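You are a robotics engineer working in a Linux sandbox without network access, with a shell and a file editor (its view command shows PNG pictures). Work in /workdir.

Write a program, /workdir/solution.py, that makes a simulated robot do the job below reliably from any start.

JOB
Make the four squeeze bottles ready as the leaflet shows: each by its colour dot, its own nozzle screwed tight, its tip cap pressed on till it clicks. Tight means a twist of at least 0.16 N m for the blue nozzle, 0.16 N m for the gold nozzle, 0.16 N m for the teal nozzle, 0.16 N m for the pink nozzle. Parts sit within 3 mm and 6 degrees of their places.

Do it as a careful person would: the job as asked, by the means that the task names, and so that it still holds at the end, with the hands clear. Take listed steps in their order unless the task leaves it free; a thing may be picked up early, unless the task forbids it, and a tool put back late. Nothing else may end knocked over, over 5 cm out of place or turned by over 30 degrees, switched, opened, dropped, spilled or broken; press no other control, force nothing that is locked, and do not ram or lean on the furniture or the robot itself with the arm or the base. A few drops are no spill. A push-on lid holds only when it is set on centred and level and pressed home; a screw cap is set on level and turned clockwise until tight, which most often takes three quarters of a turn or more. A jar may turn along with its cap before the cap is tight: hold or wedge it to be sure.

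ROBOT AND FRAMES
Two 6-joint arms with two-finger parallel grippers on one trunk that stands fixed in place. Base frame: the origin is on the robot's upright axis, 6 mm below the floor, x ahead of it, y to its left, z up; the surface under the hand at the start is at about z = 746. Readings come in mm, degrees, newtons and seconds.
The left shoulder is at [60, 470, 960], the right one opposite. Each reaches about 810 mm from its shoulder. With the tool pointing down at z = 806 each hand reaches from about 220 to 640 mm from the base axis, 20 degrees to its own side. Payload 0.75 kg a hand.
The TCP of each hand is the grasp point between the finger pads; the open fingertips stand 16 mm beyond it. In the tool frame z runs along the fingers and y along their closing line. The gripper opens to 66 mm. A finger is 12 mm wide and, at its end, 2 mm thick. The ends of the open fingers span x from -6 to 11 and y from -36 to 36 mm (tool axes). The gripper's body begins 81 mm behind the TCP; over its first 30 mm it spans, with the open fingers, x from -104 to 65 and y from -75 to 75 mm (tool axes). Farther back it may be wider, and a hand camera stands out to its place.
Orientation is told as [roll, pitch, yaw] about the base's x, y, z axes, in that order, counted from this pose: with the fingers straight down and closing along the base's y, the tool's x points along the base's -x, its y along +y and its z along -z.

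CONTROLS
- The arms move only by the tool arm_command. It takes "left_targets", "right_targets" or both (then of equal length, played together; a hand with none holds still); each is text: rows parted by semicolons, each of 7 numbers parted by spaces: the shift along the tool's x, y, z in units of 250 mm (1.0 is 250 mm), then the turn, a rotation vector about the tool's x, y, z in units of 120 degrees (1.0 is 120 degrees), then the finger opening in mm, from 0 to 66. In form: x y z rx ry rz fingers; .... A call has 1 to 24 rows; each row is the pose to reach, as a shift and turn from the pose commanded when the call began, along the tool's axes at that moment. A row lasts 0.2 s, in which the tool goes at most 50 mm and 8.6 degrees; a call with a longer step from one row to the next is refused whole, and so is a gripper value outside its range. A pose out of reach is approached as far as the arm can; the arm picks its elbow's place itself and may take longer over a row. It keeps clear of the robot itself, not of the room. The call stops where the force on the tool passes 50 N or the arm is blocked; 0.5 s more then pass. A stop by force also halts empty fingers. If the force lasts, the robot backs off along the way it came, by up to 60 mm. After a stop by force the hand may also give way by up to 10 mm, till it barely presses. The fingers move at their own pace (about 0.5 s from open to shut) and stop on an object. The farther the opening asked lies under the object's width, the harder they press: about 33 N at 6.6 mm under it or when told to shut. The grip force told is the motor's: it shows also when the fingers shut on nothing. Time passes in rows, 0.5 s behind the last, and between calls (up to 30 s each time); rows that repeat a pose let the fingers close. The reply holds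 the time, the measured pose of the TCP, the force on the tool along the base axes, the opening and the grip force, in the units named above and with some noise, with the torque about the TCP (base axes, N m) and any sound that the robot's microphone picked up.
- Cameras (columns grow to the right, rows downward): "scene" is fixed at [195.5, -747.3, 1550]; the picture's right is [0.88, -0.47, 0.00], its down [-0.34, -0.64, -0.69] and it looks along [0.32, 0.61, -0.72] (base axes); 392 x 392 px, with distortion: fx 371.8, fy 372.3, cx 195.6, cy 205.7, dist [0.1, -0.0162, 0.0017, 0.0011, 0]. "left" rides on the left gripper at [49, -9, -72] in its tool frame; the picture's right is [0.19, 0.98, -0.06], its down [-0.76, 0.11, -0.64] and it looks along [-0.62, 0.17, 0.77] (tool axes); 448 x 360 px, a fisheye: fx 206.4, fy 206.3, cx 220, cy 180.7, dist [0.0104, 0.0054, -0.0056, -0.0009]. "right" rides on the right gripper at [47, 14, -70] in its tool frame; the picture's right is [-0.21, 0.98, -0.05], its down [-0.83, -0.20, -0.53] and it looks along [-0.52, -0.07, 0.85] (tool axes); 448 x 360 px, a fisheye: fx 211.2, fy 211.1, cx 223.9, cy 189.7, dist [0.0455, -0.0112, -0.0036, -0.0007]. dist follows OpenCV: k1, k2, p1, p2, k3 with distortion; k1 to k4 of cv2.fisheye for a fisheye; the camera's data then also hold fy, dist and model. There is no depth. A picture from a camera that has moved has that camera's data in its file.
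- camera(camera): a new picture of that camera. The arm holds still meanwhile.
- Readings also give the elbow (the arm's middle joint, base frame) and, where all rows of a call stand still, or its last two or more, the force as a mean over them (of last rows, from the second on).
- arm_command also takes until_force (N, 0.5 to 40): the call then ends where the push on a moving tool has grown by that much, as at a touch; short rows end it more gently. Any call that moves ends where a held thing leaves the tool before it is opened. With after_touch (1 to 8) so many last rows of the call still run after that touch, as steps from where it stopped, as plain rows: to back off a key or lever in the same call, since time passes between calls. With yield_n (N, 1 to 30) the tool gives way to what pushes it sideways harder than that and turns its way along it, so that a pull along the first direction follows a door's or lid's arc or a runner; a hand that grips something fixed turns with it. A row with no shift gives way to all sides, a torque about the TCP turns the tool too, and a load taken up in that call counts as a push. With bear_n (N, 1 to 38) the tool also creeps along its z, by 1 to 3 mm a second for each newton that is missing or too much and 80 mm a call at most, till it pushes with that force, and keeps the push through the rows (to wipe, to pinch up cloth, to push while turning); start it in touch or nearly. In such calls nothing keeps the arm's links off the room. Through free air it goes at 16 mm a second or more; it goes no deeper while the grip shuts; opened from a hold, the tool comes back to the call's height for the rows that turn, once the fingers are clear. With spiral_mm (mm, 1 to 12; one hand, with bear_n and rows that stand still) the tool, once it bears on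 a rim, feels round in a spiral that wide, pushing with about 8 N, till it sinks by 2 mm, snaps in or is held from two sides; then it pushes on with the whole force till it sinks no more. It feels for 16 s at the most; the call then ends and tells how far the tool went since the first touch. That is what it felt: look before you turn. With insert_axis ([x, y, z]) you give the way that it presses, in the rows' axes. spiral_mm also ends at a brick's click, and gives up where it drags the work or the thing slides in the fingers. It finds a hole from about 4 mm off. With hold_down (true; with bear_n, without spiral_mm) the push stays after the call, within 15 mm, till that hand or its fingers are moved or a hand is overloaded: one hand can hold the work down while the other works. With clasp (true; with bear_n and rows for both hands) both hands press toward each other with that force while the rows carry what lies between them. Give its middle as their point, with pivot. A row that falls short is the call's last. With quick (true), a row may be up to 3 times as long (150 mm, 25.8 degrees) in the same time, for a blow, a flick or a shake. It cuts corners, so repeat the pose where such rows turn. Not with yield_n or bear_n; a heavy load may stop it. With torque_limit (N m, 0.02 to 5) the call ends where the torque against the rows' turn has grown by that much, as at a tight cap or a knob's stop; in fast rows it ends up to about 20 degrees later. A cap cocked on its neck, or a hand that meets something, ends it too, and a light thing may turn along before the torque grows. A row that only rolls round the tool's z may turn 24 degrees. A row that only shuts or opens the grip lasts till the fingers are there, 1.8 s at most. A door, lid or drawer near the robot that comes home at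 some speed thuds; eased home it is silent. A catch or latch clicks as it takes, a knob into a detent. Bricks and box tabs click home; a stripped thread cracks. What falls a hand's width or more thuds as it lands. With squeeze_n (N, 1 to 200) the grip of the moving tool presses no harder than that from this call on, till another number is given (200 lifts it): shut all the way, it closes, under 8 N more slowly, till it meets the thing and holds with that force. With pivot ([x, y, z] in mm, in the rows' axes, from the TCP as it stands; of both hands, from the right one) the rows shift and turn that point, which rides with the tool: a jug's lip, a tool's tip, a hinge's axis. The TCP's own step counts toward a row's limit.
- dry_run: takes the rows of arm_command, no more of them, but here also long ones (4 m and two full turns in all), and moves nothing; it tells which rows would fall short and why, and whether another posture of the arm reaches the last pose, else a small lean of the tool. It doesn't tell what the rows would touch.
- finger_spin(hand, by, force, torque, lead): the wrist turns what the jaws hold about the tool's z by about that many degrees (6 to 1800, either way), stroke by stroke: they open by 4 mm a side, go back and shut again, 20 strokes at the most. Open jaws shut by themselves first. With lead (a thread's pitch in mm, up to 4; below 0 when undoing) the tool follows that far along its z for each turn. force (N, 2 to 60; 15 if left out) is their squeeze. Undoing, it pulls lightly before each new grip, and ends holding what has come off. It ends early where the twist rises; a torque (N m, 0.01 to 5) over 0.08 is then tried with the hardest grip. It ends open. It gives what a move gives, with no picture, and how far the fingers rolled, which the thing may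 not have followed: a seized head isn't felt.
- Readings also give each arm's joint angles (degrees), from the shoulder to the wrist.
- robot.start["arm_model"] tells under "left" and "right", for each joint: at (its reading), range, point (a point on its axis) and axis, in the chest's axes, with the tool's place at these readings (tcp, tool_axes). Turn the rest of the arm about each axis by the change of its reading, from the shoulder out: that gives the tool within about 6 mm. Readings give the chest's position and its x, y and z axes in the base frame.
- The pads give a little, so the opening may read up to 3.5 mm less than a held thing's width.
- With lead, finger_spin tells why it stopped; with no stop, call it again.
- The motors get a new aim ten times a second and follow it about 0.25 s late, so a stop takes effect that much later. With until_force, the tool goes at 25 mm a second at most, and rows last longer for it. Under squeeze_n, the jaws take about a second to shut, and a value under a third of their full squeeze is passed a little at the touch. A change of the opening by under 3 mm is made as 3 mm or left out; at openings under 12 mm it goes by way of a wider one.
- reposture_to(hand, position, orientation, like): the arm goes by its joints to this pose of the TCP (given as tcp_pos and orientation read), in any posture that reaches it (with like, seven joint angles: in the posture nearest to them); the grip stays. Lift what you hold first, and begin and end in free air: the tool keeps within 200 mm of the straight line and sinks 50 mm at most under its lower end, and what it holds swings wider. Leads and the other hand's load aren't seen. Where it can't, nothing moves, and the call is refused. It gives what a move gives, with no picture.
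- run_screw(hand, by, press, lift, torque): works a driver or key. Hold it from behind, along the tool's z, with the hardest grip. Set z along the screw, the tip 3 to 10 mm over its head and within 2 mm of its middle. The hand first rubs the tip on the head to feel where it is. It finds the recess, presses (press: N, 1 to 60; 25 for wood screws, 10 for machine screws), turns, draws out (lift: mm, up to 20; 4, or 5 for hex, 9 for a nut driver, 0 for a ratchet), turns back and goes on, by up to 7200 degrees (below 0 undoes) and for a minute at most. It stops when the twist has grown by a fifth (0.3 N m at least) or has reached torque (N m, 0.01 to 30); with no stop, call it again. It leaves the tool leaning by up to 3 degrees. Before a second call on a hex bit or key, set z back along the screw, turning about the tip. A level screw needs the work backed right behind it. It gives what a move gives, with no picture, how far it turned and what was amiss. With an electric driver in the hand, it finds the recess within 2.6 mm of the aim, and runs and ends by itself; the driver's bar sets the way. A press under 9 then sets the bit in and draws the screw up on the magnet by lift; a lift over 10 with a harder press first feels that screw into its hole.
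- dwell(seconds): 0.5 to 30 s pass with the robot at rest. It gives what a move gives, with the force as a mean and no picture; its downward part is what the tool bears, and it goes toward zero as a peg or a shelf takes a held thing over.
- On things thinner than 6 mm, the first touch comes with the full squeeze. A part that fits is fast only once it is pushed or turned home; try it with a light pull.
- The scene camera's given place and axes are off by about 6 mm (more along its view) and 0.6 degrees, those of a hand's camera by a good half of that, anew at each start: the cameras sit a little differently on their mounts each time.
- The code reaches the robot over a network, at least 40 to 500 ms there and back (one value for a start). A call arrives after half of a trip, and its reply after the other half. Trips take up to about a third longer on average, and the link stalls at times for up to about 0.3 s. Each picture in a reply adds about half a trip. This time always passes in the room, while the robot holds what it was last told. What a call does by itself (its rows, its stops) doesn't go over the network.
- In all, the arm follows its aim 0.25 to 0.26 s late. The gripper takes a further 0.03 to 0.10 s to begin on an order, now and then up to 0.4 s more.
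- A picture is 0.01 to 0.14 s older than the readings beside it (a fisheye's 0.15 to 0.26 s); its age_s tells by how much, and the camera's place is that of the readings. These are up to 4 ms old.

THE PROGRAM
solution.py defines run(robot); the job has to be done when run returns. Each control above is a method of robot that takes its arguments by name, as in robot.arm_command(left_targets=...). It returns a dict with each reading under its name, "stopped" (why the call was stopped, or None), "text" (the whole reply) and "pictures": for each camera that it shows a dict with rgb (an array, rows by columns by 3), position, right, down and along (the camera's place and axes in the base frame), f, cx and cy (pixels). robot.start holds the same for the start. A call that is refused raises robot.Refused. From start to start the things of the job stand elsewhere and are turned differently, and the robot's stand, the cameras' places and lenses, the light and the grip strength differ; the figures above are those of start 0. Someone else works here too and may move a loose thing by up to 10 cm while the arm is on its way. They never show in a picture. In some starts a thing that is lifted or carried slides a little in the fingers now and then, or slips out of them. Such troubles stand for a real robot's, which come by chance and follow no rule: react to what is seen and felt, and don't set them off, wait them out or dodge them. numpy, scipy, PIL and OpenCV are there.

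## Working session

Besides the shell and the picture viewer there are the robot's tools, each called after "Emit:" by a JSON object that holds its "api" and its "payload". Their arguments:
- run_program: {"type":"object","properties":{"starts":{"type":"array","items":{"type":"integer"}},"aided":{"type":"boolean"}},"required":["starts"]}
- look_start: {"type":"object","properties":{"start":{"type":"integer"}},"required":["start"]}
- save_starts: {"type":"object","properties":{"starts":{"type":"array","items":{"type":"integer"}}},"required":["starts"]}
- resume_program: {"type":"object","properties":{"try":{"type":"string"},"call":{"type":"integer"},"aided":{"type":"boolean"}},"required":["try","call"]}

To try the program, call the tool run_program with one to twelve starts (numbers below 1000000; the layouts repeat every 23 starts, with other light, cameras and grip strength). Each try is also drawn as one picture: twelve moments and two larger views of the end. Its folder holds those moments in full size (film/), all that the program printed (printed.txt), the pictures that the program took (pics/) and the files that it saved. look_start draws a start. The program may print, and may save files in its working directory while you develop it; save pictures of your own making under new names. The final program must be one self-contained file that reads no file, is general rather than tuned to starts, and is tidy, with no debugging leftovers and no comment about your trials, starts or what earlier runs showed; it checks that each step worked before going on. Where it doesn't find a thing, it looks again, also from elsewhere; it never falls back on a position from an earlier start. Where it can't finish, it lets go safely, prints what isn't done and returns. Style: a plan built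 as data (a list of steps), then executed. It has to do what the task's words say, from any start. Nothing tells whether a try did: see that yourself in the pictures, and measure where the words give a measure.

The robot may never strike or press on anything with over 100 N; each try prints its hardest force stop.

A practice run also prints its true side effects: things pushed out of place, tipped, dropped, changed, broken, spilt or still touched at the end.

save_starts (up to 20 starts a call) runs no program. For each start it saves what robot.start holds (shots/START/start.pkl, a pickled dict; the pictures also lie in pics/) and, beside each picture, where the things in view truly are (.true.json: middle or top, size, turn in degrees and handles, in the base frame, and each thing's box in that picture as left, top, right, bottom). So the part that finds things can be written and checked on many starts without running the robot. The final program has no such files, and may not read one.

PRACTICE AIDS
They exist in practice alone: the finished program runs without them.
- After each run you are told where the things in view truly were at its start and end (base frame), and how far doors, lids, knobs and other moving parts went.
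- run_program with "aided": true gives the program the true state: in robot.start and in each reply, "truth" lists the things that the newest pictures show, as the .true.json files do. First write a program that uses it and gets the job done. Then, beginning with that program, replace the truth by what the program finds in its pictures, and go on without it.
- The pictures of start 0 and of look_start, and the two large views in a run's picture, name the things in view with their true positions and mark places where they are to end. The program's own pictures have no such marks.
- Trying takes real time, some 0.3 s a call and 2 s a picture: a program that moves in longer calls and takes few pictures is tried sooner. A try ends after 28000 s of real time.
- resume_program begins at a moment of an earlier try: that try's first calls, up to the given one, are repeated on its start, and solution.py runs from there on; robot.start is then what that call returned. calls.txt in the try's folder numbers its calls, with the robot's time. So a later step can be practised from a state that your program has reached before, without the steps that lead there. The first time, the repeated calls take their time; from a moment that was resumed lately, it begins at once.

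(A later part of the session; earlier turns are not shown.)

```bash
cd /workdir && cat src/p5_parts.py src/p6_arm.py
```

```text
# ------------------------------------------------------------------------------------------------
# The loose parts. A part's z axis points up when it is fitted; its origin is the middle of its
# coloured body.
# ------------------------------------------------------------------------------------------------

@dataclass
class Block:
    """A box, with the edges along its z axis rounded, that stands for a thing to keep clear of."""
    pose: np.ndarray
    half: np.ndarray
    rounding: float = 3.0

    def cloud(self, count=2):
        return carry(self.pose, self.half * grid(*[np.linspace(-1, 1, count)] * 3))

    def distance(self, points):
        x, y, end = np.moveaxis(np.abs((points - place(self.pose)) @ axes(self.pose)) - self.half, -1, 0)
        side = np.hypot(np.maximum(x + self.rounding, 0), np.maximum(y + self.rounding, 0)) - self.rounding
        return np.where((side > 0) & (end > 0), np.hypot(side, end), np.maximum(side, end))


class Piece:
    """A convex piece of one colour."""

    def __init__(self, corners, colour):
        self.corners, self.colour = corners, colour
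        self.middle = corners.mean(0)
        self.faces = np.unique(ConvexHull(corners).equations.round(5), axis=0)

    def block(self, pose):
        low, high = self.corners.min(0), self.corners.max(0)
        rounding = (np.sqrt(2) * high[0] - norm(self.corners[:, :2]).max()) / (np.sqrt(2) - 1)
        return Block(pose @ frame((low + high) / 2), (high - low) / 2, rounding)

    def outline(self, eye):
        forward = unit(self.middle - eye)
        across = np.linalg.svd(forward[None])[2][1:]
        offsets = self.corners - eye
        flat = offsets @ across.T / np.maximum(offsets @ forward, 1)[:, None]
        loop = self.corners[cv2.convexHull(flat.astype(np.float32) * 100, returnPoints=False)[:, 0]]
        sides = np.roll(loop, -1, 0) - loop
        lengths = norm(sides @ across.T) + 1e-9
        ends = np.cumsum(lengths)
        marks = np.linspace(0, ends[-1], int(np.clip(ends[-1] / 1.3, 16, 100)), endpoint=False)
        side = np.searchsorted(ends, marks, side="right")
        points = loop[side] + sides[side] * (1 - (ends[side] - marks) / lengths[side])[:, None]
        return points, unit(points - self.middle), unit(sides[side])

    def met_at(self, eye, points):
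        """How far along the way from the eye to each point the piece is met; infinite if it is not."""
        speed = (points - eye) @ self.faces[:, :3].T + 1e-12
        times = -(self.faces[:, :3] @ eye + self.faces[:, 3]) / speed
        enters, leaves = np.where(speed < 0, times, 0).max(1), np.where(speed > 0, times, np.inf).min(1)
        return np.where(enters < leaves, enters, np.inf)


class Solid:
    """A shape made of convex pieces."""

    def __init__(self, pieces):
        self.pieces = pieces
        self.corners = np.vstack([piece.corners for piece in pieces])

    def outline(self, eye):
        outlines = []
        for index, piece in enumerate(self.pieces):
            points, outward, along = piece.outline(eye)
            shown = np.ones(len(points), bool)
            for other in self.pieces:
                if other is not piece:
                    met = other.met_at(eye, points + 0.4 * outward)
                    shown &= met == np.inf if other.colour == piece.colour else met > 1
            outlines.append((points[shown], outward[shown], along[shown], np.full(shown.sum(), index)))
        return [np.concatenate(column) for column in zip(*outlines)]

    def edge_signal(self, view, lines, kinds):
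        colours = sample(view.rgb, lines, cv2.INTER_CUBIC)
        tint = np.choose(kinds[:, None], [sample(view.tints[piece.colour], lines) for piece in self.pieces])
        return norm(colours[:, 5:-3] - colours[:, 3:-5]), np.clip((tint[:, :-8] - tint[:, 8:]) / 0.2, 0, 1)


def lathe(profile):
    """The corners of a round piece, from (radius, height) pairs."""
    spokes = about("z", np.arange(0, 360, 11.25))[..., 0]
    return np.vstack([radius * spokes + height * UP for radius, height in profile])


def rounded_box(half, radius):
    ball = unit(grid([0, 1], [0, 1], [0, 1])[1:])
    return np.vstack([signs * (np.array(half) - radius + radius * ball) for signs in grid([-1, 1], [-1, 1], [-1, 1])])


@dataclass
class Grasp:
    grip: np.ndarray     # the part's pose in the tool's frame
    width: float
    cost: float
    fitting: bool = True     # whether the part can be fitted from this grasp


def across_axis(pitch, height, overreach, spin=0):
    """A grip across a part's axis at that height. At pitch 0 the fingers come from the part's top."""
    return frame([1.7, 0, FINGER[0, 0] - overreach], about("y", 180 + pitch) @ about("z", spin)) @ frame(-height * UP)


class Part:
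    """A loose part. The sizes are those of a set whose holder is 280 mm long."""

    NAME = ""
    BODY, WHITE = [], []           # corners of the coloured and of the white pieces
    RESTS = ()                     # the leans at which it can lie on the table
    SPINS = range(0, 360, 10)      # turns about its axis that make no difference

    def __init__(self, colour, scale):
        self.colour, self.scale = colour, scale
        self.shape = Solid([Piece(scale * corners, colour) for corners in self.BODY]
                           + [Piece(scale * corners, "white") for corners in self.WHITE])
        self.body = self.shape.pieces[0].corners
        self.radius = self.body[:, 0].max()
        self.foot, self.top = self.shape.corners[:, 2].min(), self.shape.corners[:, 2].max()
        self.round = len(self.SPINS) > 4
        self.pose = None

    def __str__(self):
        return f"{self.colour} {self.NAME}"

    def resting(self, spot, rotation):
        """The pose in which its lowest point is level with the spot."""
        return frame(spot - (rotation[..., 2, :] @ self.shape.corners.T).min(-1)[..., None] * UP, rotation)

    def floor(self, pose):
        return carry(pose, self.shape.corners)[:, 2].min()

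    def balls(self):
        """Balls (x, y, z, radius) along its axis that cover it."""
        return grid([0], [0], np.linspace(self.foot + 0.6 * self.radius, self.top - 0.6 * self.radius, 5), [1.3 * self.radius])

    def alike(self, pose):
        """The poses that cannot be told from this one."""
        if self.round:
            pose = frame(place(pose), about("z", heading(pose[:3, 2])) @ about("y", lean(pose)))
        return pose @ frame(rotation=about("z", self.SPINS))

    def nearest_alike(self, pose, other):
        """Of the poses that cannot be told from this one, the one nearest to the other."""
        relative = axes(pose).T @ axes(other)
        spin = np.degrees(np.arctan2(relative[1, 0] - relative[0, 1], relative[0, 0] + relative[1, 1]))
        return pose @ frame(rotation=about("z", spin if self.round else 90 * round(spin / 90)))


class Bottle(Part):
    NAME, RESTS, SPINS = "bottle", (0, 90), range(0, 360, 90)
    BODY = [rounded_box([19.8, 19.8, 40.2], 4.9), lathe([(16, 40.2), (11, 45.4)])]
    WHITE = [lathe([(11.2, 45.4), (11.2, 56.5)])]

    @cached_property
    def grasps(self):
        by_body = [Grasp(across_axis(pitch, 28 * self.scale, 14), 2 * self.radius, abs(pitch) / 40) for pitch in range(-140, 141, 10)]
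        by_neck = [Grasp(across_axis(pitch, 51 * self.scale, 5 - abs(pitch) / 25, spin), 22.4 * self.scale, 8 + abs(pitch) / 20)
                   for pitch in (-45, -30, 30, 45, 55, 65) for spin in range(0, 90, 15)]
        return by_body + by_neck


class Nozzle(Part):
    NAME, RESTS = "nozzle", (0, 90, 114)
    BODY = [lathe([(14.85, -8.2), (14.85, 8.2)])]
    WHITE = [lathe([(9.1, 8.2), (6.2, 22.6)]), lathe([(3.5, 22.6), (3.5, 34.2), (2.7, 35.2)])]

    @cached_property
    def grasps(self):
        by_collar = [Grasp(across_axis(pitch, 0, 7.5), 2 * self.radius, 0) for pitch in range(-140, 141, 10)]
        by_edge = [Grasp(frame([1.7, 0, FINGER[0, 0] + 10 * self.scale], about("x", side)), 16.4 * self.scale, 12, fitting=False)
                   for side in (-90, 90)]
        return by_collar + by_edge


class Cap(Part):
    NAME, RESTS = "tip cap", (0, 90, 180)
    BODY = [lathe([(6.45, -10.4), (6.45, 7.3), (4.5, 10.4)])]

    @cached_property
    def grasps(self):
        pitches = np.arange(-140, 141, 10)
        cosine, sine = np.abs(about("z", pitches)[:, :2, 0].T)
        overreach = np.minimum((self.radius - 0.8 - 4.8 * cosine) / (sine + 1e-6), 6) * (sine > 0.4) + 6 * (sine <= 0.4)
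        return [Grasp(across_axis(pitch, 0, over), 2 * self.radius, 0) for pitch, over in zip(pitches, overreach)]


def patches(view, colour):
    """The hulls of the patches of a colour, at several strengths, each with its middle."""
    tint = view.tints[colour] * view.free
    for level in (0.3, 0.45, 0.6, 0.72) if colour == "gold" else (0.12, 0.3):
        mask = cv2.morphologyEx((tint > level).astype(np.uint8), cv2.MORPH_CLOSE, np.ones((3, 3)))
        for contour in cv2.findContours(mask, cv2.RETR_EXTERNAL, cv2.CHAIN_APPROX_SIMPLE)[0]:
            hull = cv2.convexHull(contour).astype(np.float32)
            moments = cv2.moments(hull)
            if moments["m00"] > 12:
                yield hull, np.array([moments["m10"], moments["m01"]]) / moments["m00"]


def overlap(hull, pixels):
    """How well the hull of the pixels matches a hull, from 0 to 1."""
    other = cv2.convexHull(pixels.astype(np.float32))
    common = cv2.intersectConvexConvex(hull, other)[0]
    return common / (cv2.contourArea(hull) + cv2.contourArea(other) - common + 1e-6)


def leads(part, views, masks, level, allowed):
    """Where patches of its colour suggest that the part lies: for each such place, its likeliest poses."""
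    attitudes = np.vstack([grid(range(0, 360, 15) if rest % 180 else [0] if part.round else range(0, 90, 15), [rest])
                           for rest in part.RESTS])
    poses = part.resting(level * UP, about("z", attitudes[:, 0]) @ about("y", attitudes[:, 1]))
    hints = []
    for view, mask in zip(views, masks):
        for hull, middle in patches(view, part.colour):
            spots = view.on_level(middle, poses[:, 2, 3])
            width = np.sqrt(cv2.contourArea(hull)) * norm(spots[0] - place(view.pose)) / view.focal[0]
            if 0.9 < width / part.radius < 4.5 and mask[int(middle[1]), int(middle[0])] and allowed(spots[0]):
                merits = np.array([overlap(hull, pixels) for pixels in view.project(carry(frame(spots, axes(poses)), part.body))])
                hints.append((merits, spots, view))
    groups = []
    for merits, spots, view in sorted((hint for hint in hints if hint[0].max() > 0.45), key=lambda hint: -hint[0].max()):
        for centre, group in groups:
            if norm(spots - centre).min() < 10 + part.radius:
                group.setdefault(view, (merits ** 4, spots))
                break
        else:
            groups.append((spots[merits.argmax()], {view: (merits ** 4, spots)}))
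    found = []
    for _, group in groups:
        merits, spots = map(np.array, zip(*group.values()))
        spots = np.sum(spots * merits[..., None], 0) / merits.sum(0)[:, None]
        found.append((merits.sum(0).max(), frame(spots, axes(poses))[np.argsort(-merits.sum(0))]))
    return [likely for _, likely in sorted(found, key=lambda lead: -lead[0])]


def distinct(poses, count):
    """The first few poses whose axes point different ways."""
    kept = []
    for pose in poses:
        if all(pose[:3, 2] @ other[:3, 2] < 0.8 for other in kept):
            kept.append(pose)
    return kept[:count]


# ------------------------------------------------------------------------------------------------
# Moving an arm
# ------------------------------------------------------------------------------------------------

WIDE_OPEN = 66.0
JOINT_LOW = np.array([-110, -60, 30, -168, 12, -168])
JOINT_HIGH = np.array([110, 68, 165, 168, 122, 168])

# Balls (x, y, z, radius; tool axes) that cover the gripper's rail, camera, bracket, motor and wrist.
GRIPPER_BALLS = np.vstack([grid([-15, 5], np.linspace(-65, 65, 10), [-87], [15]),
                           grid([25, 40, 55], [-13, 0, 13], [-83], [14]),
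                           grid([-50, -66, -82, -98], [-10, 10], [-112], [19]),
                           grid([-50, -75, -95], [0], [-125], [24]),
                           grid([0], [0], [-125, -150, -175, -200], [40])])


def joint_room(q):
    """How far the joints are inside the range that is used, the bracket clear of the forearm; else negative."""
    forearm = -(about("y", q[..., 4]) @ about("z", q[..., 5]))[..., 2, :]
    bracket = np.degrees(np.arccos(forearm @ [-0.8, 0, 0.59])) - 28
    return np.nan_to_num(np.minimum(np.minimum(q - JOINT_LOW, JOINT_HIGH - q).min(-1), bracket), nan=-999)


def joint_travel(q, other):
    return norm((q - other) * [1, 1, 0.7, 0.5, 0.5, 0.3])


class Arm:
    """One arm. Each joint lags its aim by a sag and a dead band, which the aims sent make up for."""

    DEAD_BAND = np.array([0.13, 1.1, 0.45, 0.28, 0.25, 0.22])
    SAG = np.array([0, 0.9, 0.25, 0, 0.45, 0])

    def __init__(self, robot, side):
        self.robot, self.side, self.reply = robot, side, robot.start
        shoulder = np.add(robot.start["chest position"], robot.start["arm_model"][side]["point"][1])
        mount = inverse(self.read_pose) @ camera_pose(robot.start["pictures"][side])
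        self.kinematics = Kinematics(shoulder, mount)
        self.outward = np.sign(shoulder[1])
        self.aim, self.sag, self.dead_band = self.joints, self.SAG.copy(), self.DEAD_BAND.copy()
        self.way = np.zeros(6)
        self.asked_opening = WIDE_OPEN
        self.home = self.kinematics.read_joints(frame([330, shoulder[1], 1020], tool_axes(0, 0)))
        self.load, self.grip = None, None      # the part in the hand, and its pose in the tool's frame

    def reading(self, name):
        return np.array(self.reply[f"{self.side}_{name}"], float)

    @property
    def read_pose(self):
        rotation = Rotation.from_euler("xyz", self.reading("orientation"), degrees=True).as_matrix()
        return frame(self.reading("tcp_pos"), rotation @ about("y", 180))

    @property
    def joints(self):
        return self.kinematics.read_joints(self.read_pose)

    @property
    def pose(self):
        return self.kinematics.true_pose(self.joints)

    @property
    def opening(self):
        return float(self.reading("grip_width"))

    def look(self):
        picture = self.robot.camera(camera=self.side)["pictures"][self.side]
        return View(picture, self.kinematics, self.joints, self.opening)

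    def balls(self, q, opening):
        """Centres and radii of balls that cover fingers, gripper and forearm, for each row of joints."""
        fingers = np.vstack([finger_rings(opening, side, FINGER_LEVELS).reshape(-1, 3) for side in (-1, 1)])
        forearm = carry(self.kinematics.links(q)[1], grid([0], [0], [-40, -80, -120, -160]))
        centres = np.concatenate([carry(self.kinematics.true_pose(q), np.vstack([fingers, GRIPPER_BALLS[:, :3]])), forearm], 1)
        return centres, np.r_[np.zeros(len(fingers)), GRIPPER_BALLS[:, 3], np.full(4, 36)]

    def anchor(self):
        """Aims the arm at where it is, so that its commanded pose is known."""
        self.aim = self.joints
        self.reply = self.robot.reposture_to(hand=self.side, position=self.reading("tcp_pos").tolist(),
                                             orientation=self.reading("orientation").tolist(),
                                             like=self.reading("joint angles").tolist())

    def facing(self, spot, distance, rotation):
        """The tool pose that has the spot in the open part of the camera's picture."""
        ahead = place(self.kinematics.true_mount()) + np.multiply.outer(distance, [-0.12, 0, 0.99])
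        return frame(spot - (rotation @ ahead[..., None])[..., 0], rotation)

    def send(self, aims, **options):
        """Plays the joint aims, one to a row."""
        for first in range(0, len(aims), 24):
            batch = np.array(aims[first:first + 24])
            steps = inverse(self.kinematics.read_pose(self.aim)) @ self.kinematics.read_pose(batch)
            rows = np.c_[place(steps) / 250, turn_vector(axes(steps)) / 120, np.full(len(batch), self.asked_opening)]
            targets = "; ".join(" ".join(f"{number:.6f}" for number in row) for row in rows)
            self.reply = self.robot.arm_command(**{f"{self.side}_targets": targets}, **options)
            self.aim = batch[-1]
            if self.reply["stopped"]:
                self.aim = self.joints
                raise Setback(f"the {self.side} arm {self.reply['stopped']}")

    def follow(self, path, free=True, **options):
        """Goes through the rows of joints. A move through free air also updates sag and dead band."""
        start = self.joints
        ways = np.clip(np.diff(np.vstack([start, path]), axis=0) / 0.06, -1, 1)
        aims = np.vstack([start + 0.8 * ways[0] * self.dead_band, path + ways * self.dead_band]) - self.sag
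        self.send(aims, **options)
        if free:
            moved = (np.abs(ways[-1]) == 1) & (np.abs(self.joints - start) > 0.05)
            miss = np.clip(self.joints - path[-1], -0.6, 0.6)
            turned_back = moved & (ways[-1] * self.way < 0)
            self.sag += miss * np.where(turned_back, 0.2, 0.4)
            self.dead_band = np.clip(self.dead_band - 0.2 * miss * ways[-1] * turned_back, 0.5 * self.DEAD_BAND, 2 * self.DEAD_BAND)
            self.way = np.where(moved, ways[-1], self.way)

    def swing(self, waypoints):
        """Goes by the joints through the waypoints, slowing down at the end."""
        path, last = [], self.joints
        for q in waypoints:
            steps = np.linspace(last, q, 21)
            poses = self.kinematics.read_pose(steps)
            change = gap(poses[1:], poses[:-1])
            count = int(20 * max(norm(change[:, :3]).max() / 30, norm(change[:, 3:]).max() / 5)) + 1
            path += list(np.linspace(last, q, count + 1)[1:])
            before, last = q + (last - q) / count / 3, q
        self.follow(np.array(path[:-1] + [before, last]))

    def line(self, target, step):
        """Rows of joints that lead straight to the target."""
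        start = self.pose
        change = gap(target, start)
        count = int(max(norm(change[:3]) / step, norm(change[3:]) / 4)) + 1
        path = self.kinematics.joints_for(nudged(start, np.linspace(0, 1, count + 1)[1:, None] * change))
        if joint_room(path).min() < -8:
            raise Setback(f"the {self.side} arm cannot reach there")
        return path

    def slide(self, target, step=8.0, free=True):
        self.follow(self.line(target, step), free)

    def settle(self, target, tolerance=0.5):
        """Homes in on the target through free air."""
        for _ in range(7):
            change = gap(target, self.pose)
            if norm(change[:3] * [1, 1, 0.7]) < tolerance and norm(change[3:]) < 1:
                return
            self.slide(target)

    def set_fingers(self, opening, squeeze=200):
        self.asked_opening = opening
        self.send([self.aim] * 2, squeeze_n=squeeze)
```

```bash
cd /workdir && cat src/p7_scene.py src/p8_looking.py src/p9_planning.py
```

```text
# ------------------------------------------------------------------------------------------------
# What is known about the table and the things on it
# ------------------------------------------------------------------------------------------------

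BOARD = 9.0
MAP_CORNER, MAP_CELL, MAP_SIZE = np.array([150, -750]), 3, (250, 500)
ROBOT_BLOCKS = [Block(frame([-20, 0, 770]), np.array([202, 592, 66])),
                Block(frame([60, 470, 900]), np.array([80, 80, 90]), 80),
                Block(frame([60, -470, 900]), np.array([80, 80, 90]), 80)]


def stereo_points(view, other):
    """The corners seen in two views from nearby places, in space."""
    greys = [cv2.cvtColor(each.raw, cv2.COLOR_RGB2GRAY) for each in (view, other)]
    greys = [cv2.addWeighted(grey, 1.5, cv2.GaussianBlur(grey, (0, 0), 8), -1.5, 128) for grey in greys]
    corners = cv2.goodFeaturesToTrack(greys[0], 600, 0.02, 4, mask=cv2.erode(view.free, np.ones((13, 13))))
    if corners is None:
        return np.zeros((0, 3))
    rays = view.rays(corners[:, 0])
    guess = other.project(place(view.pose) + 450 * rays).astype(np.float32).reshape(-1, 1, 2)
    moved, tracked, _ = cv2.calcOpticalFlowPyrLK(*greys, corners, guess, winSize=(11, 11), maxLevel=2,
                                                 flags=cv2.OPTFLOW_USE_INITIAL_FLOW)
    second, base = other.rays(moved[:, 0]), place(other.pose) - place(view.pose)
    normal = np.cross(rays, second)
    depth = np.sum(np.cross(base, second) * normal, 1) / (norm(normal) ** 2 + 1e-12)
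    return (place(view.pose) + depth[:, None] * rays)[(tracked[:, 0] > 0) & (np.abs(unit(normal) @ base) < 4) & (depth > 100)]


def find_leaflet(points, table):
    """A block for the printed sheet that leans back on its stand, from points in space; None if there is none."""
    points = points[(np.abs(points - [800, 0, table + 160]) < [350, 650, 150]).all(1)]
    best = (25, None)
    for rotation in about("z", np.arange(-60, 60.0))[:, None] @ about("y", np.arange(10, 45, 2)):
        for depths, each in zip(rotation[..., 0] @ points.T, rotation):
            counts, _ = np.histogram(depths, np.arange(-700, 1400, 5))
            counts = counts[1:] + counts[:-1]
            if counts.max() > best[0]:
                best = (counts.max(), each, 5 * counts.argmax() - 695)
    if best[1] is None:
        return None
    _, rotation, depth = best
    local = points @ rotation
    local = local[np.abs(local[:, 0] - depth) < 8]
    local = local[(norm(local[:, None] - local) < 40).sum(1) > 3]
    depth = np.median(local[:, 0])
    low = np.array([depth, local[:, 1].min() - 30, (table - depth * rotation[2, 0]) / rotation[2, 2]])
    high = np.array([depth + 120, local[:, 1].max() + 30, local[:, 2].max() + 30])
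    return Block(frame(rotation @ (low + high) / 2, rotation), (high - low) / 2)


class Scene:
    def __init__(self, arms):
        self.arms = arms
        self.holder = Calibration([arm.kinematics for arm in arms])
        self.parts, self.leaflet = {}, None
        self.relief = np.full(MAP_SIZE, 115.0)     # until the parts are found, a bottle may stand anywhere
        self.flat = np.zeros(MAP_SIZE)

    @property
    def table(self):
        return self.holder.table

    @staticmethod
    def cells(points):
        index = np.clip(np.round((points[..., :2] - MAP_CORNER) / MAP_CELL), 0, np.subtract(MAP_SIZE, 1)).astype(int)
        return index[..., 0], index[..., 1]

    def ground(self, points):
        return self.table + self.relief[self.cells(points)]

    def holder_block(self):
        shape = self.holder.shape
        return Block(shifted(self.holder.pose, -shape.height / 2 * UP), shape.half + [2, 2, shape.height / 2])

    def blocks(self, without=()):
        held = [arm.load for arm in self.arms]
        blocks = [piece.block(part.pose) for part in self.parts.values() for piece in part.shape.pieces
                  if part.pose is not None and part not in without and part not in held]
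        if self.holder.pose is not None and self.holder not in without:
            blocks.append(self.holder_block())
        return blocks + ROBOT_BLOCKS + ([self.leaflet] if self.leaflet else [])

    def clearance(self, arm, q, opening, without=(), floor_error=0.0, laden=False):
        """How far the hand stays from everything, up to 40 mm, for each row of joints."""
        centres, radii = arm.balls(q, opening)
        if laden and arm.load:
            balls = arm.load.balls()
            centres = np.concatenate([centres, carry(arm.kinematics.true_pose(q) @ arm.grip, balls[:, :3])], 1)
            radii = np.r_[radii, balls[:, 3]]
        above = centres[..., 2] - radii - self.ground(centres) - floor_error
        room = np.minimum((above + 8 * ((above > 0) & (radii == 0))).min(1), 40)     # fingers may graze the table
        hands = [Block(other.pose @ frame([-22, 0, -110]), np.array([92, 78, 130])) for other in self.arms if other is not arm]
        middle = centres.mean(1)
        spread = (norm(centres - middle[:, None]) + radii).max(1)
        for block in self.blocks(without) + hands:
            near = block.distance(middle) - spread < room
            low = (centres[near, :, 2] - radii < block.cloud()[:, 2].max() + 40).any(0)
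            room[near] = np.minimum(room[near], (block.distance(centres[near][:, low]) - radii[low]).min(1, initial=40))
        return room

    def map_ground(self, views):
        """Tells the wooden boards from the grey table, and notes how far each spot is from a step."""
        spots = grid(*[corner + MAP_CELL * np.arange(size) for corner, size in zip(MAP_CORNER, MAP_SIZE)], [self.table + BOARD])
        spots = spots.reshape(*MAP_SIZE, 3)
        votes, weights = np.zeros(MAP_SIZE), np.zeros(MAP_SIZE)
        for view in views:
            weight = view.sees(spots, view.without(block.cloud(5) for block in self.blocks())) * (300 / norm(spots - place(view.pose))) ** 4
            votes += weight * np.sign(sample(view.tints["gold"], view.project(spots)) - 0.1)
            weights += weight
        wood = cv2.morphologyEx((votes > 0).astype(np.uint8), cv2.MORPH_OPEN, np.ones((7, 7)))
        wood = cv2.morphologyEx(wood, cv2.MORPH_CLOSE, np.ones((11, 11)))
        boards = np.zeros(MAP_SIZE, np.uint8)
        for contour in cv2.findContours(wood, cv2.RETR_EXTERNAL, cv2.CHAIN_APPROX_SIMPLE)[0]:
            if cv2.contourArea(contour) * MAP_CELL ** 2 > 100 ** 2:
                fill(boards, cv2.boxPoints(cv2.minAreaRect(contour)))
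        self.relief = BOARD * boards
        even = (cv2.morphologyEx(boards, cv2.MORPH_GRADIENT, np.ones((3, 3))) == 0) & (cv2.dilate(weights, np.ones((15, 15))) > 0.1)
        self.flat = MAP_CELL * cv2.distanceTransform(even.astype(np.uint8), cv2.DIST_L2, 5)

    def open_to(self, view, spot, without):
        """The pixels in which nothing known stands in front of the spot."""
        eye = place(view.pose)
        clouds = [carry(part.pose, piece.corners) for part in self.parts.values() for piece in part.shape.pieces
                  if part not in without and part.pose is not None and norm(place(part.pose) - eye) < norm(spot - eye)]
        if self.holder_block().distance(np.linspace(eye, spot, 20)).argmin() < 19:
            clouds.append(self.holder_block().cloud(5))
        return view.without(clouds)

    def search(self, part, views, allowed=lambda spot: True):
        """The best fit of a loose part to the views, if it is good enough."""
        same = [carry(other.pose, 1.1 * other.shape.corners) for other in self.parts.values()
                if other.colour == part.colour and other is not part and other.pose is not None]
        fixed = [self.holder_block().cloud(5)] + ([self.leaflet.cloud(7)[:49]] if self.leaflet else [])
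        fits = []
        for likely in leads(part, views, [view.without(same + fixed) for view in views], self.table + BOARD / 2,
                            lambda spot: 170 < spot[0] < 880 and abs(spot[1]) < 750 and allowed(spot))[:8]:
            spot = place(likely[0])
            nearest = sorted((view for view in views if view.sees(spot[None])[0]), key=lambda view: norm(place(view.pose) - spot))
            masks = {view: self.open_to(view, spot, [part]) for view in nearest[:8]}
            used = [view for view in masks if view.sees(spot[None], masks[view])[0]][:4]
            if len(used) > 1:
                fits.append(max((fit_shape(part.shape, pose, used, [8, 8, 5, 12, 12, 20], (8, 5, 3, 2, 1.5), [masks[view] for view in used])
                                 for pose in distinct(likely, 5)), key=lambda fit: fit.hits))
        fits = [fit for fit in fits if fit.quality > 0.42 and -5 < part.floor(fit.pose) - self.table < BOARD + 6]
        return max(fits, key=lambda fit: fit.quality, default=None)


# ------------------------------------------------------------------------------------------------
# Getting about and looking
# ------------------------------------------------------------------------------------------------

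class Scout:
    """Takes the hands safely to where they are wanted, and keeps the scene up to date through their cameras."""

    def __init__(self, robot):
        self.arms = [Arm(robot, side) for side in HANDS]
        self.scene = Scene(self.arms)

    def route(self, arm, goal):
        """Joint waypoints to the goal, raised at either end as far as it takes to stay clear."""
        start, best = arm.joints, (-np.inf, None)
        raised = np.array([[0, -lift, 0, 0, 0, 0] for lift in (0, 6, 12, 20, 32, 48)])
        ways = [[start + raised[a], goal + raised[b], goal] for a, b in sorted(itertools.product(range(len(raised)), repeat=2), key=sum)]
        ways += [[start + lift, np.r_[(start[0] + goal[0]) / 2, arm.home[1:]], goal + lift, goal] for lift in raised]
        for way in ways:
            path = np.vstack([np.linspace(a, b, int(joint_travel(a, b) / 1.5) + 2) for a, b in zip([start] + way, way)])
            room = self.scene.clearance(arm, path, arm.opening, laden=True)
            needed = np.minimum(np.minimum(room[0] + joint_travel(path, start), room[-1] + joint_travel(path, goal)) - 2, 25)
            margin = min((room - needed).min(), joint_room(path).min() - min(joint_room(path[[0, -1]]).min(), 0) + 3)
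            if margin >= 0:
                return way
            best = max(best, (min(room.min(), margin + 25), way), key=lambda option: option[0])
        if best[0] < 0:
            raise Setback(f"there is no clear way for the {arm.side} arm")
        return best[1]

    def go(self, arm, goal):
        """Takes one arm to the joints, after parking the other."""
        for other in self.arms:
            if other is not arm and joint_travel(other.joints, other.home) > 5:
                other.swing(self.route(other, other.home))
        arm.swing(self.route(arm, goal))

    def viewpoints(self, arm, points, distance, without):
        """Joints from which the camera has all the points in sight, with the camera's offset from them for each."""
        spot, sample_view = points.mean(0), arm.look()
        azimuth, tilt, roll, away = grid(range(0, 360, 30), (8, 22, 36, 50, 62), range(0, 360, 45), distance * np.array([1, 1.35, 1.9])).T
        poses = arm.facing(spot, away, tool_axes(azimuth, tilt, roll))
        q = arm.kinematics.joints_for(poses)
        good = (joint_room(q) > 4) & sample_view.sees(carry(sample_view.tool @ inverse(poses), points)).all(1)
        q, offsets = q[good], place(poses[good] @ arm.kinematics.true_mount()) - spot
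        sight = spot + np.linspace(0.1, 1, 14)[:, None, None] * offsets
        good = np.min([block.distance(sight) for block in self.scene.blocks(without)], (0, 1)) > 6
        good &= self.scene.clearance(arm, q, arm.opening, laden=True) > 20
        return q[good], offsets[good]

    def overview(self, arm):
        """Pictures from high up of all of the table that the arm gets over."""
        views = []
        for x, y in [(300, 560), (480, 560), (660, 560), (660, 380), (480, 380), (280, 380), (280, 190), (480, 190),
                     (660, 190), (620, 0), (520, -130), (450, 0), (290, 0)]:
            spot = np.array([x, y * arm.outward, self.scene.table])
            rotations = tool_axes(heading(spot - arm.kinematics.shoulder), np.arange(-6, 66, 3))
            q = arm.kinematics.joints_for(np.concatenate([arm.facing(spot, away, rotations) for away in (290, 360, 430)]))
            q = q[joint_room(q) > 8]
            q = q[self.scene.clearance(arm, q, arm.opening) > 30]
            if len(q):
                self.go(arm, q[0])
                views.append(arm.look())
        return views

    def look_ahead(self, arm):
        """Pairs of pictures of the far side of the table."""
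        views = []
        for y in (300, 240, 180, 120):
            self.go(arm, arm.kinematics.joints_for(frame([450, y * arm.outward, 1000], tool_axes(-35 * arm.outward, 56))))
            views.append(arm.look())
        return views

    def sight_holder(self, views):
        holder = self.scene.holder
        for view in views:
            view.locate()
            fit = search_holder(view, holder.shape, holder.table + holder.shape.height)
            if fit:
                holder.add(view, fit)

    def calibrate(self, arm, count=8):
        """Looks at the holder in postures that differ as much as can be."""
        holder, views = self.scene.holder, []
        q, offsets = self.viewpoints(arm, carry(holder.pose, holder.shape.half * grid(np.linspace(-1, 1, 7), [-1, 1], [0])), 220, [holder])
        novelty = np.full(len(q), 200.0)
        chosen = []
        while len(chosen) < min(count, len(q)):
            chosen.append(q[np.argmax(novelty / norm(offsets))])
            novelty = np.minimum(novelty, norm((q - chosen[-1]) * [2, 1, 1, 1, 1, 0.5]))
        while chosen:
            self.go(arm, chosen.pop(joint_travel(np.array(chosen), arm.joints).argmin()))
            views.append(arm.look())
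            self.sight_holder(views[-1:])
        return views

    def place_leaflet(self, series):
        points = []
        for views in series:
            for view in views:
                view.locate()
            points += [stereo_points(*pair) for pair in zip(views, views[1:])]
        self.scene.leaflet = find_leaflet(np.vstack(points), self.scene.table)

    def survey(self):
        """Calibrates both arms and finds the holder, the leaflet, the boards and the parts."""
        scene, ahead, views = self.scene, [], []
        for arm in self.arms:
            arm.anchor()
        for arm in self.arms:
            ahead.append(self.look_ahead(arm))
            self.place_leaflet(ahead)
            views += self.overview(arm)
        self.sight_holder(views)
        if scene.holder.pose is None:
            raise Setback("the holder is not to be seen")
        for arm in self.arms[::-1]:
            views += self.calibrate(arm)
        self.place_leaflet(ahead)
        for view in views:
            view.locate()
        scene.parts = {(kind, colour): kind(colour, scene.holder.shape.scale) for kind in (Bottle, Nozzle, Cap) for colour in COLOURS}
        for part in 2 * list(scene.parts.values()):
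            fit = scene.search(part, views)
            part.pose = fit and fit.pose
        scene.map_ground(views)

    def close_views(self, arm, points, distance, without, count=3):
        """Pictures of the points from well apart directions."""
        q, offsets = self.viewpoints(arm, points, distance, without)
        views, apart = [], np.full(len(q), 55.0)
        while len(views) < min(count, len(q)):
            chosen = np.argmax(apart - 45 * norm(offsets) / distance - joint_travel(q, arm.joints) / 5)
            self.go(arm, q[chosen])
            views.append(arm.look())
            apart = np.minimum(apart, np.degrees(norm(unit(offsets) - unit(offsets[chosen]))))
        return views

    def inspect(self, arm, part):
        """Has a close look at where the part is thought to lie; forgets that place if it is not there."""
        for _ in range(3):
            spot = place(part.pose)
            views = self.close_views(arm, carry(part.pose, part.shape.corners[::5]), 90 + 1.1 * (part.top - part.foot), [part])
            fit = self.scene.search(part, views, lambda other: norm(other - spot) < 180)
            part.pose = fit and fit.pose
            if not fit or norm(place(fit.pose) - spot) < 20:
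                break
        return views


# ------------------------------------------------------------------------------------------------
# Choosing hands, grasps and the places where a part is put down on its way
# ------------------------------------------------------------------------------------------------

HOVER = 30.0


def opening_for(grasp):
    return min(grasp.width + 14, WIDE_OPEN)


def way_out(tool):
    """Upward, as nearly as the fingers can slide along what is between them."""
    closing = tool[..., :3, 1]
    return unit(UP - closing * closing[..., 2:])


def rate_grasps(scene, arm, part, pose):
    """For each of the part's grasps and each turn about its axis: the cost of holding it there, and the tool's pose."""
    tools = part.alike(pose) @ inverse(np.array([grasp.grip for grasp in part.grasps]))[:, None]
    costs = np.full(tools.shape[:2], np.inf)
    openings = np.array([opening_for(grasp) for grasp in part.grasps])
    floor_error = wrap(part.floor(pose) - scene.table, BOARD) if part.floor(pose) < scene.table + 1.5 * BOARD else 0
    for opening in set(openings):
        rows, columns = np.nonzero((openings == opening)[:, None] & (lean(tools) > 98))
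        tool = tools[rows, columns]
        q, above = arm.kinematics.joints_for(np.stack([tool, shifted(tool, 1.5 * HOVER * way_out(tool))]))
        slack = np.minimum(joint_room(q), joint_room(above))
        good = (slack > 1) & (np.abs(q - above).max(-1) < 40)
        if good.any():
            room = scene.clearance(arm, q[good], opening, [part], floor_error)
            costs[rows[good], columns[good]] = np.where(room > 1.5, 30 / np.clip(room, 1, 8) + 40 / (np.minimum(slack[good], 30) + 4), np.inf)
    return costs + [[grasp.cost] for grasp in part.grasps], tools
```

```bash
cd /workdir && cat exp/dev.py exp/x.py exp/e3.py exp/e2.py exp/lib.py exp/pv.py
```

```text
import pickle as _pk, time as _time, traceback as _tb, sys as _sys
np.set_printoptions(precision=2,suppress=True,linewidth=200)
class Logged:
    def __init__(s,r): s._r=r; s.start=r.start; s.Refused=r.Refused; s.state=dict(r.start); s.log=[('start',r.start)]; s.n=0; s.truth={t['name']:t for t in r.start.get('truth',[])}; s.moves=[]
    def __getattr__(s,k):
        if k.startswith('__'): raise AttributeError(k)
        f=getattr(s._r,k)
        def g(**kw):
            r=f(**kw); s.n+=1; s.state.update(r); s.truth.update({t['name']:t for t in r.get('truth',[])})
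            if k=='camera': s.log.append((_sys._getframe(2).f_code.co_name,dict(s.state,n=s.n)))
            else: s.moves.append((s.n,k,kw,{a:b for a,b in r.items() if a not in('truth','pictures')}))
            return r
        return g
    def save(s): _pk.dump(s.log,open('log.pkl','wb')); _pk.dump(s.moves,open('moves.pkl','wb'))
def tname(p): return str(p).replace('bottle','squeeze bottle')
def gauge(robot,sc): return place(sc.holder.pose)-robot.truth['squeeze bottle holder']['centre']-[0,0,20*sc.holder.shape.scale]
def terr(robot,sc,p,pose=None):
    pose=p.pose if pose is None else pose
    if pose is None: return 'NONE'
    t=robot.truth.get(tname(p))
    if t is None: return '?'
    return '%s l%.0f/%d'%(np.round(carry(pose,[[0,0,(p.foot+p.top)/2]])[0]-gauge(robot,sc)-t['centre']).astype(int),lean(pose),t['tilt'])
def dump_state(S):
    sc=S.scene; K=[a.kinematics for a in S.arms]
    return _pk.loads(_pk.dumps(dict(arms=[dict({k:v for k,v in vars(a).items() if k not in('robot','kinematics','load','reply')},errors=a.kinematics.errors,mount=a.kinematics.camera_mount,load=a.load and str(a.load)) for a in S.arms],
      holder=(sc.holder.pose,sc.holder.shape.scale,[(K.index(x[0]),)+x[1:] for x in sc.holder.sightings]),leaflet=sc.leaflet and (sc.leaflet.pose,sc.leaflet.half),relief=sc.relief.astype(np.uint8),flat=np.minimum(sc.flat,255).astype(np.uint8),
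      parts={str(p):{k:v for k,v in vars(p).items() if k not in('shape','grasps','body')} for p in sc.parts.values()},extra={k:v for k,v in vars(sc).items() if k in('pockets',)})))
def load_state(S,d):
    sc=S.scene; K=[a.kinematics for a in S.arms]; sc.holder.pose=d['holder'][0]; sc.holder.shape=HolderShape(d['holder'][1]); sc.holder.sightings=[(K[x[0]],)+x[1:] for x in d['holder'][2]]
    sc.leaflet=d['leaflet'] and Block(*d['leaflet']); sc.relief=d['relief']*1.; sc.flat=d['flat']*1.; vars(sc).update(d['extra'])
    sc.parts={(k,c):k(c,d['holder'][1]) for k in (Bottle,Nozzle,Cap) for c in COLOURS}; N={str(p):p for p in sc.parts.values()}
    for n,p in N.items(): vars(p).update(d['parts'][n])
    for a,x in zip(S.arms,d['arms']):
        x=dict(x); a.kinematics.errors=x.pop('errors'); a.kinematics.camera_mount=x.pop('mount'); a.load=N.get(x.pop('load')); vars(a).update(x)
def resumed(robot,cls,run,n):
    first=_pk.load(open(f'/workdir/runs/{run}/log.pkl','rb'))[0][1]; now=dict(first); now.update({k:v for k,v in robot.start.items() if k!='pictures'}); robot.start=now; robot.state=dict(now); robot.log=[('start',now)]; robot.n=n
    S=cls(robot); d=_pk.load(open(f'/workdir/runs/{run}/state{n}.pkl','rb')); load_state(S,d); robot.truth=dict(d['truth'],**robot.truth); _pk.dump(d,open(f'state{n}.pkl','wb')); return S
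def checkpoint(robot,S,folder='.'): _pk.dump(dict(dump_state(S),truth=robot.truth),open(f'{folder}/state{robot.n}.pkl','wb'))
def rep(a,tag='',T=None):
    print(tag,'n',a.robot.n,'p',place(a.pose).round(1) if T is None else gap(a.pose,T).round(1),'F',a.reading('contact_force'),'M',a.reading('ft_torque'),'w',a.opening,a.reading('finger_force'),[l[:200] for l in a.reply['text'].split('\n') if not l.startswith(('t:','left','right','chest'))])
def choose(S,a,p,goal,pitch=None):
    c0,T0=rate_grasps(S.scene,a,p,p.pose); c1,T1=rate_grasps(S.scene,a,p,goal); tot=c0.min(1)+c1.min(1); print('tot',tot.round(0))
    g=tot.argmin() if pitch is None else 14+pitch//10; print('grasp',g,'pitch',g*10-140); return p.grasps[g],T0[g,c0[g].argmin()]
def inhand(a):
    p=a.load; v=a.look(); R=axes(v.tool); sp=np.zeros((6,6)); sp[:3,:3]=R*[3,1,3]; sp[3:,3:]=R*[1.5,8,1.5]
    f=fit_shape(p.shape,v.tool@a.grip,[v],sp,(10,8,5,3,2,1.5)); g=inverse(v.tool)@f.pose; print('inhand q%.2f/%d'%(f.quality,f.hits),gap(g,a.grip)); a.grip=g; return v
def pick(S,a,p,g,T,squeeze=200):
    a.set_fingers(opening_for(g)); S.go(a,a.kinematics.joints_for(shifted(T,45*way_out(T))))
    a.slide(shifted(T,25*way_out(T))); v=a.look(); f=fit_shape(p.shape,p.pose,[v],[1,1,.7,2,2,2],(6,4,2,1.5)); print('hover q%.2f'%f.quality,gap(f.pose,p.pose)); T=shifted(T,gap(f.pose,p.pose)[:3]); p.pose=f.pose
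    a.slide(shifted(T,3*way_out(T))); a.settle(shifted(T,3*way_out(T)),.8); a.slide(T,free=False); rep(a,'down',T); a.look()
    a.set_fingers(0,squeeze); rep(a,'shut',T); a.load=p; a.grip=p.nearest_alike(inverse(a.pose)@p.pose,g.grip); print('vs plan',gap(a.grip,g.grip))
    a.slide(shifted(T,45*UP)); rep(a,'up',T); inhand(a)
def over(S,a,goal,h):
    p=a.load; T=p.alike(goal)@inverse(a.grip); q=a.kinematics.joints_for(T); q2=a.kinematics.joints_for(shifted(T,h*UP)); r=np.minimum(joint_room(q),joint_room(q2)); ok=r>0
    c=S.scene.clearance(a,q[ok],a.opening+14,[p]); print('room',r[ok].round(),c.round()); k=np.argmax(np.minimum(r[ok],3*c)); S.go(a,q2[ok][k]); return T[ok][k]
def pocket(S,p):
    H=S.scene.holder; return H.pose@frame(H.shape.pockets[['blue','gold','teal','pink'].index(p.colour)]-UP*(H.shape.depth+p.foot))
def run(robot):
    robot=Logged(robot); S=resumed(robot,Scout,*FROM)
    try: body(robot,S,S.scene)
    finally: checkpoint(robot,S); print('n',robot.n); robot.save()
def refit(S,a,p,count=2):
    V=S.close_views(a,carry(p.pose,p.shape.pieces[-1].corners[::4]),125,[p],count); f=fit_shape(p.shape,p.pose,V,[2,2,2,3,3,3],(6,4,2,1.5),[S.scene.open_to(v,place(p.pose),[p]) for v in V]); print('refit',p,'q%.2f'%f.quality,gap(f.pose,p.pose)); p.pose=f.pose
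def tr(robot,*ps):
    for p in ps: t=robot.truth[tname(p)]; print('  truth',p,t['centre'],t['yaw'],t['tilt'],t['foot_top_z'],{k:v for k,v in t.items() if k not in('name','centre','size','yaw','tilt','foot_top_z','box')})
def arc(T,c,angles): return frame(c,about('z',angles))@frame(-c)@T
def span(S,a,p,T,c,sign):
    ang=sign*np.arange(0,200,2.); q=a.kinematics.joints_for(arc(T,c,ang)); ok=(joint_room(q)>2)&np.r_[True,np.abs(np.diff(q,axis=0)).max(1)<15]; n=np.argmin(np.r_[ok,False])
    ok=S.scene.clearance(a,q[:n],44,[p])>1; n=np.argmin(np.r_[ok,False]); return ang[max(n-1,0)]
FROM=('013_start5',123)
def body(robot,S,sc):
    a=S.arms[0]; a.set_fingers(0)
    for spot,az,tilt in (((330,-10),-75,45),((330,450),90,45),((560,500),0,0),((720,480),0,40),((450,520),180,20)):
        s=np.r_[spot,sc.table]; T=frame(s,tool_axes(heading(s-a.kinematics.shoulder)+az,tilt))@frame([-6,0,-16])
        S.go(a,a.kinematics.joints_for(shifted(T,40*UP))); a.slide(shifted(T,6*UP)); n0=robot.n
        for h in range(0,-40,-3):
            a.slide(shifted(T,h*UP),4,False)
            if norm(a.reading('contact_force'))>30: break
        print((n0,robot.n),h,gap(a.pose,T),a.reading('contact_force')); a.slide(shifted(T,40*UP),free=False)
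def run(robot):
    robot=Logged(robot)
    try:
        S=Scout(robot); S.survey(); sc=S.scene
        print('n',robot.n,len(sc.holder.sightings),gauge(robot,sc),sc.leaflet and (place(sc.leaflet.pose).round(),sc.leaflet.half.round()))
        print([terr(robot,sc,p) for p in sc.parts.values()])
    finally: robot.save()
import glob,pickle,sys,time,os
for _f in sorted(glob.glob('/workdir/src/p*.py')): exec(compile(open(_f).read(),_f,'exec'))
np.set_printoptions(precision=2,suppress=True,linewidth=200)
def load(run,name='log.pkl'): return pickle.load(open(f'/workdir/runs/{run}/{name}','rb'))
def show(name,ims,cols):
    ims=[np.ascontiguousarray(i).astype(np.uint8) for i in ims]
    while len(ims)%cols: ims.append(ims[0]*0)
    cv2.imwrite(f'/workdir/v/{name}.png',np.vstack([np.hstack(ims[i:i+cols]) for i in range(0,len(ims),cols)])[:,:,::-1])
def truths(L):
    T={}
    for tag,r in L:
        for t in r.get('truth') or []: T.setdefault(t['name'],t)
    return T
def rpose(r,h): return frame(r[h+'_tcp_pos'],Rotation.from_euler('xyz',r[h+'_orientation'],degrees=True).as_matrix()@about('y',180))
def kins(r): return {h:Kinematics([60,470 if h=='left' else -470,959.9],inverse(rpose(r,h))@camera_pose(r['pictures'][h])) for h in HANDS}
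def mkview(K,r,h): return View(r['pictures'][h],K[h],K[h].read_joints(rpose(r,h)),r[h+'_grip_width'])
def calib(L,verbose=False):
    K=kins(L[0][1]); C=Calibration(list(K.values()))
    for tag,r in L:
        if tag in('view','survey'):
            h=list(r['pictures'])[0]; v=mkview(K,r,h); f=search_holder(v,C.shape,C.table+C.shape.height)
            if verbose: print(tag[0]+h[0],'-' if f is None else '%.2f/%d'%(f.quality,f.hits),end=' ')
            if f: C.add(v,f)
    return K,C

class End(BaseException): pass
class Replay:
    class Refused(Exception): pass
    def __init__(s,run,stop=1e9):
        L=load(run); s.start=L[0][1]; s.R={r['n']:('camera',r) for t,r in L[1:]}; s.R.update({n:(k,r) for n,k,kw,r in load(run,'moves.pkl')}); s.n=0; s.stop=stop; s.truth=truths(L)
    def __getattr__(s,k):
        if k.startswith('__'): raise AttributeError(k)
        def g(**kw):
            s.n+=1
            if s.n>s.stop or s.n not in s.R or s.R[s.n][0]!=k: raise End(s.n,k)
            return s.R[s.n][1]
        return g
exec(open('/workdir/exp/dev.py').read())
from lib import *
# pv.py run first last [scale] [cols]: montage of the pictures between these calls
L=load(sys.argv[1]); a,b=int(sys.argv[2]),int(sys.argv[3]); k=float(sys.argv[4]) if len(sys.argv)>4 else .8; ims=[]
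for tag,r in L[1:]:
    if a<=r['n']<=b:
        h=list(r['pictures'])[0]; im=cv2.resize(np.asarray(r['pictures'][h]['rgb'],np.uint8),(int(448*k),int(360*k)),interpolation=cv2.INTER_AREA if k<1 else cv2.INTER_CUBIC)
        cv2.putText(im,f"{r['n']} {h[0]} {tag}",(2,12),0,.45,(255,255,0),1); ims.append(im)
show('a',ims,min(len(ims),int(sys.argv[5]) if len(sys.argv)>5 else 4))
```

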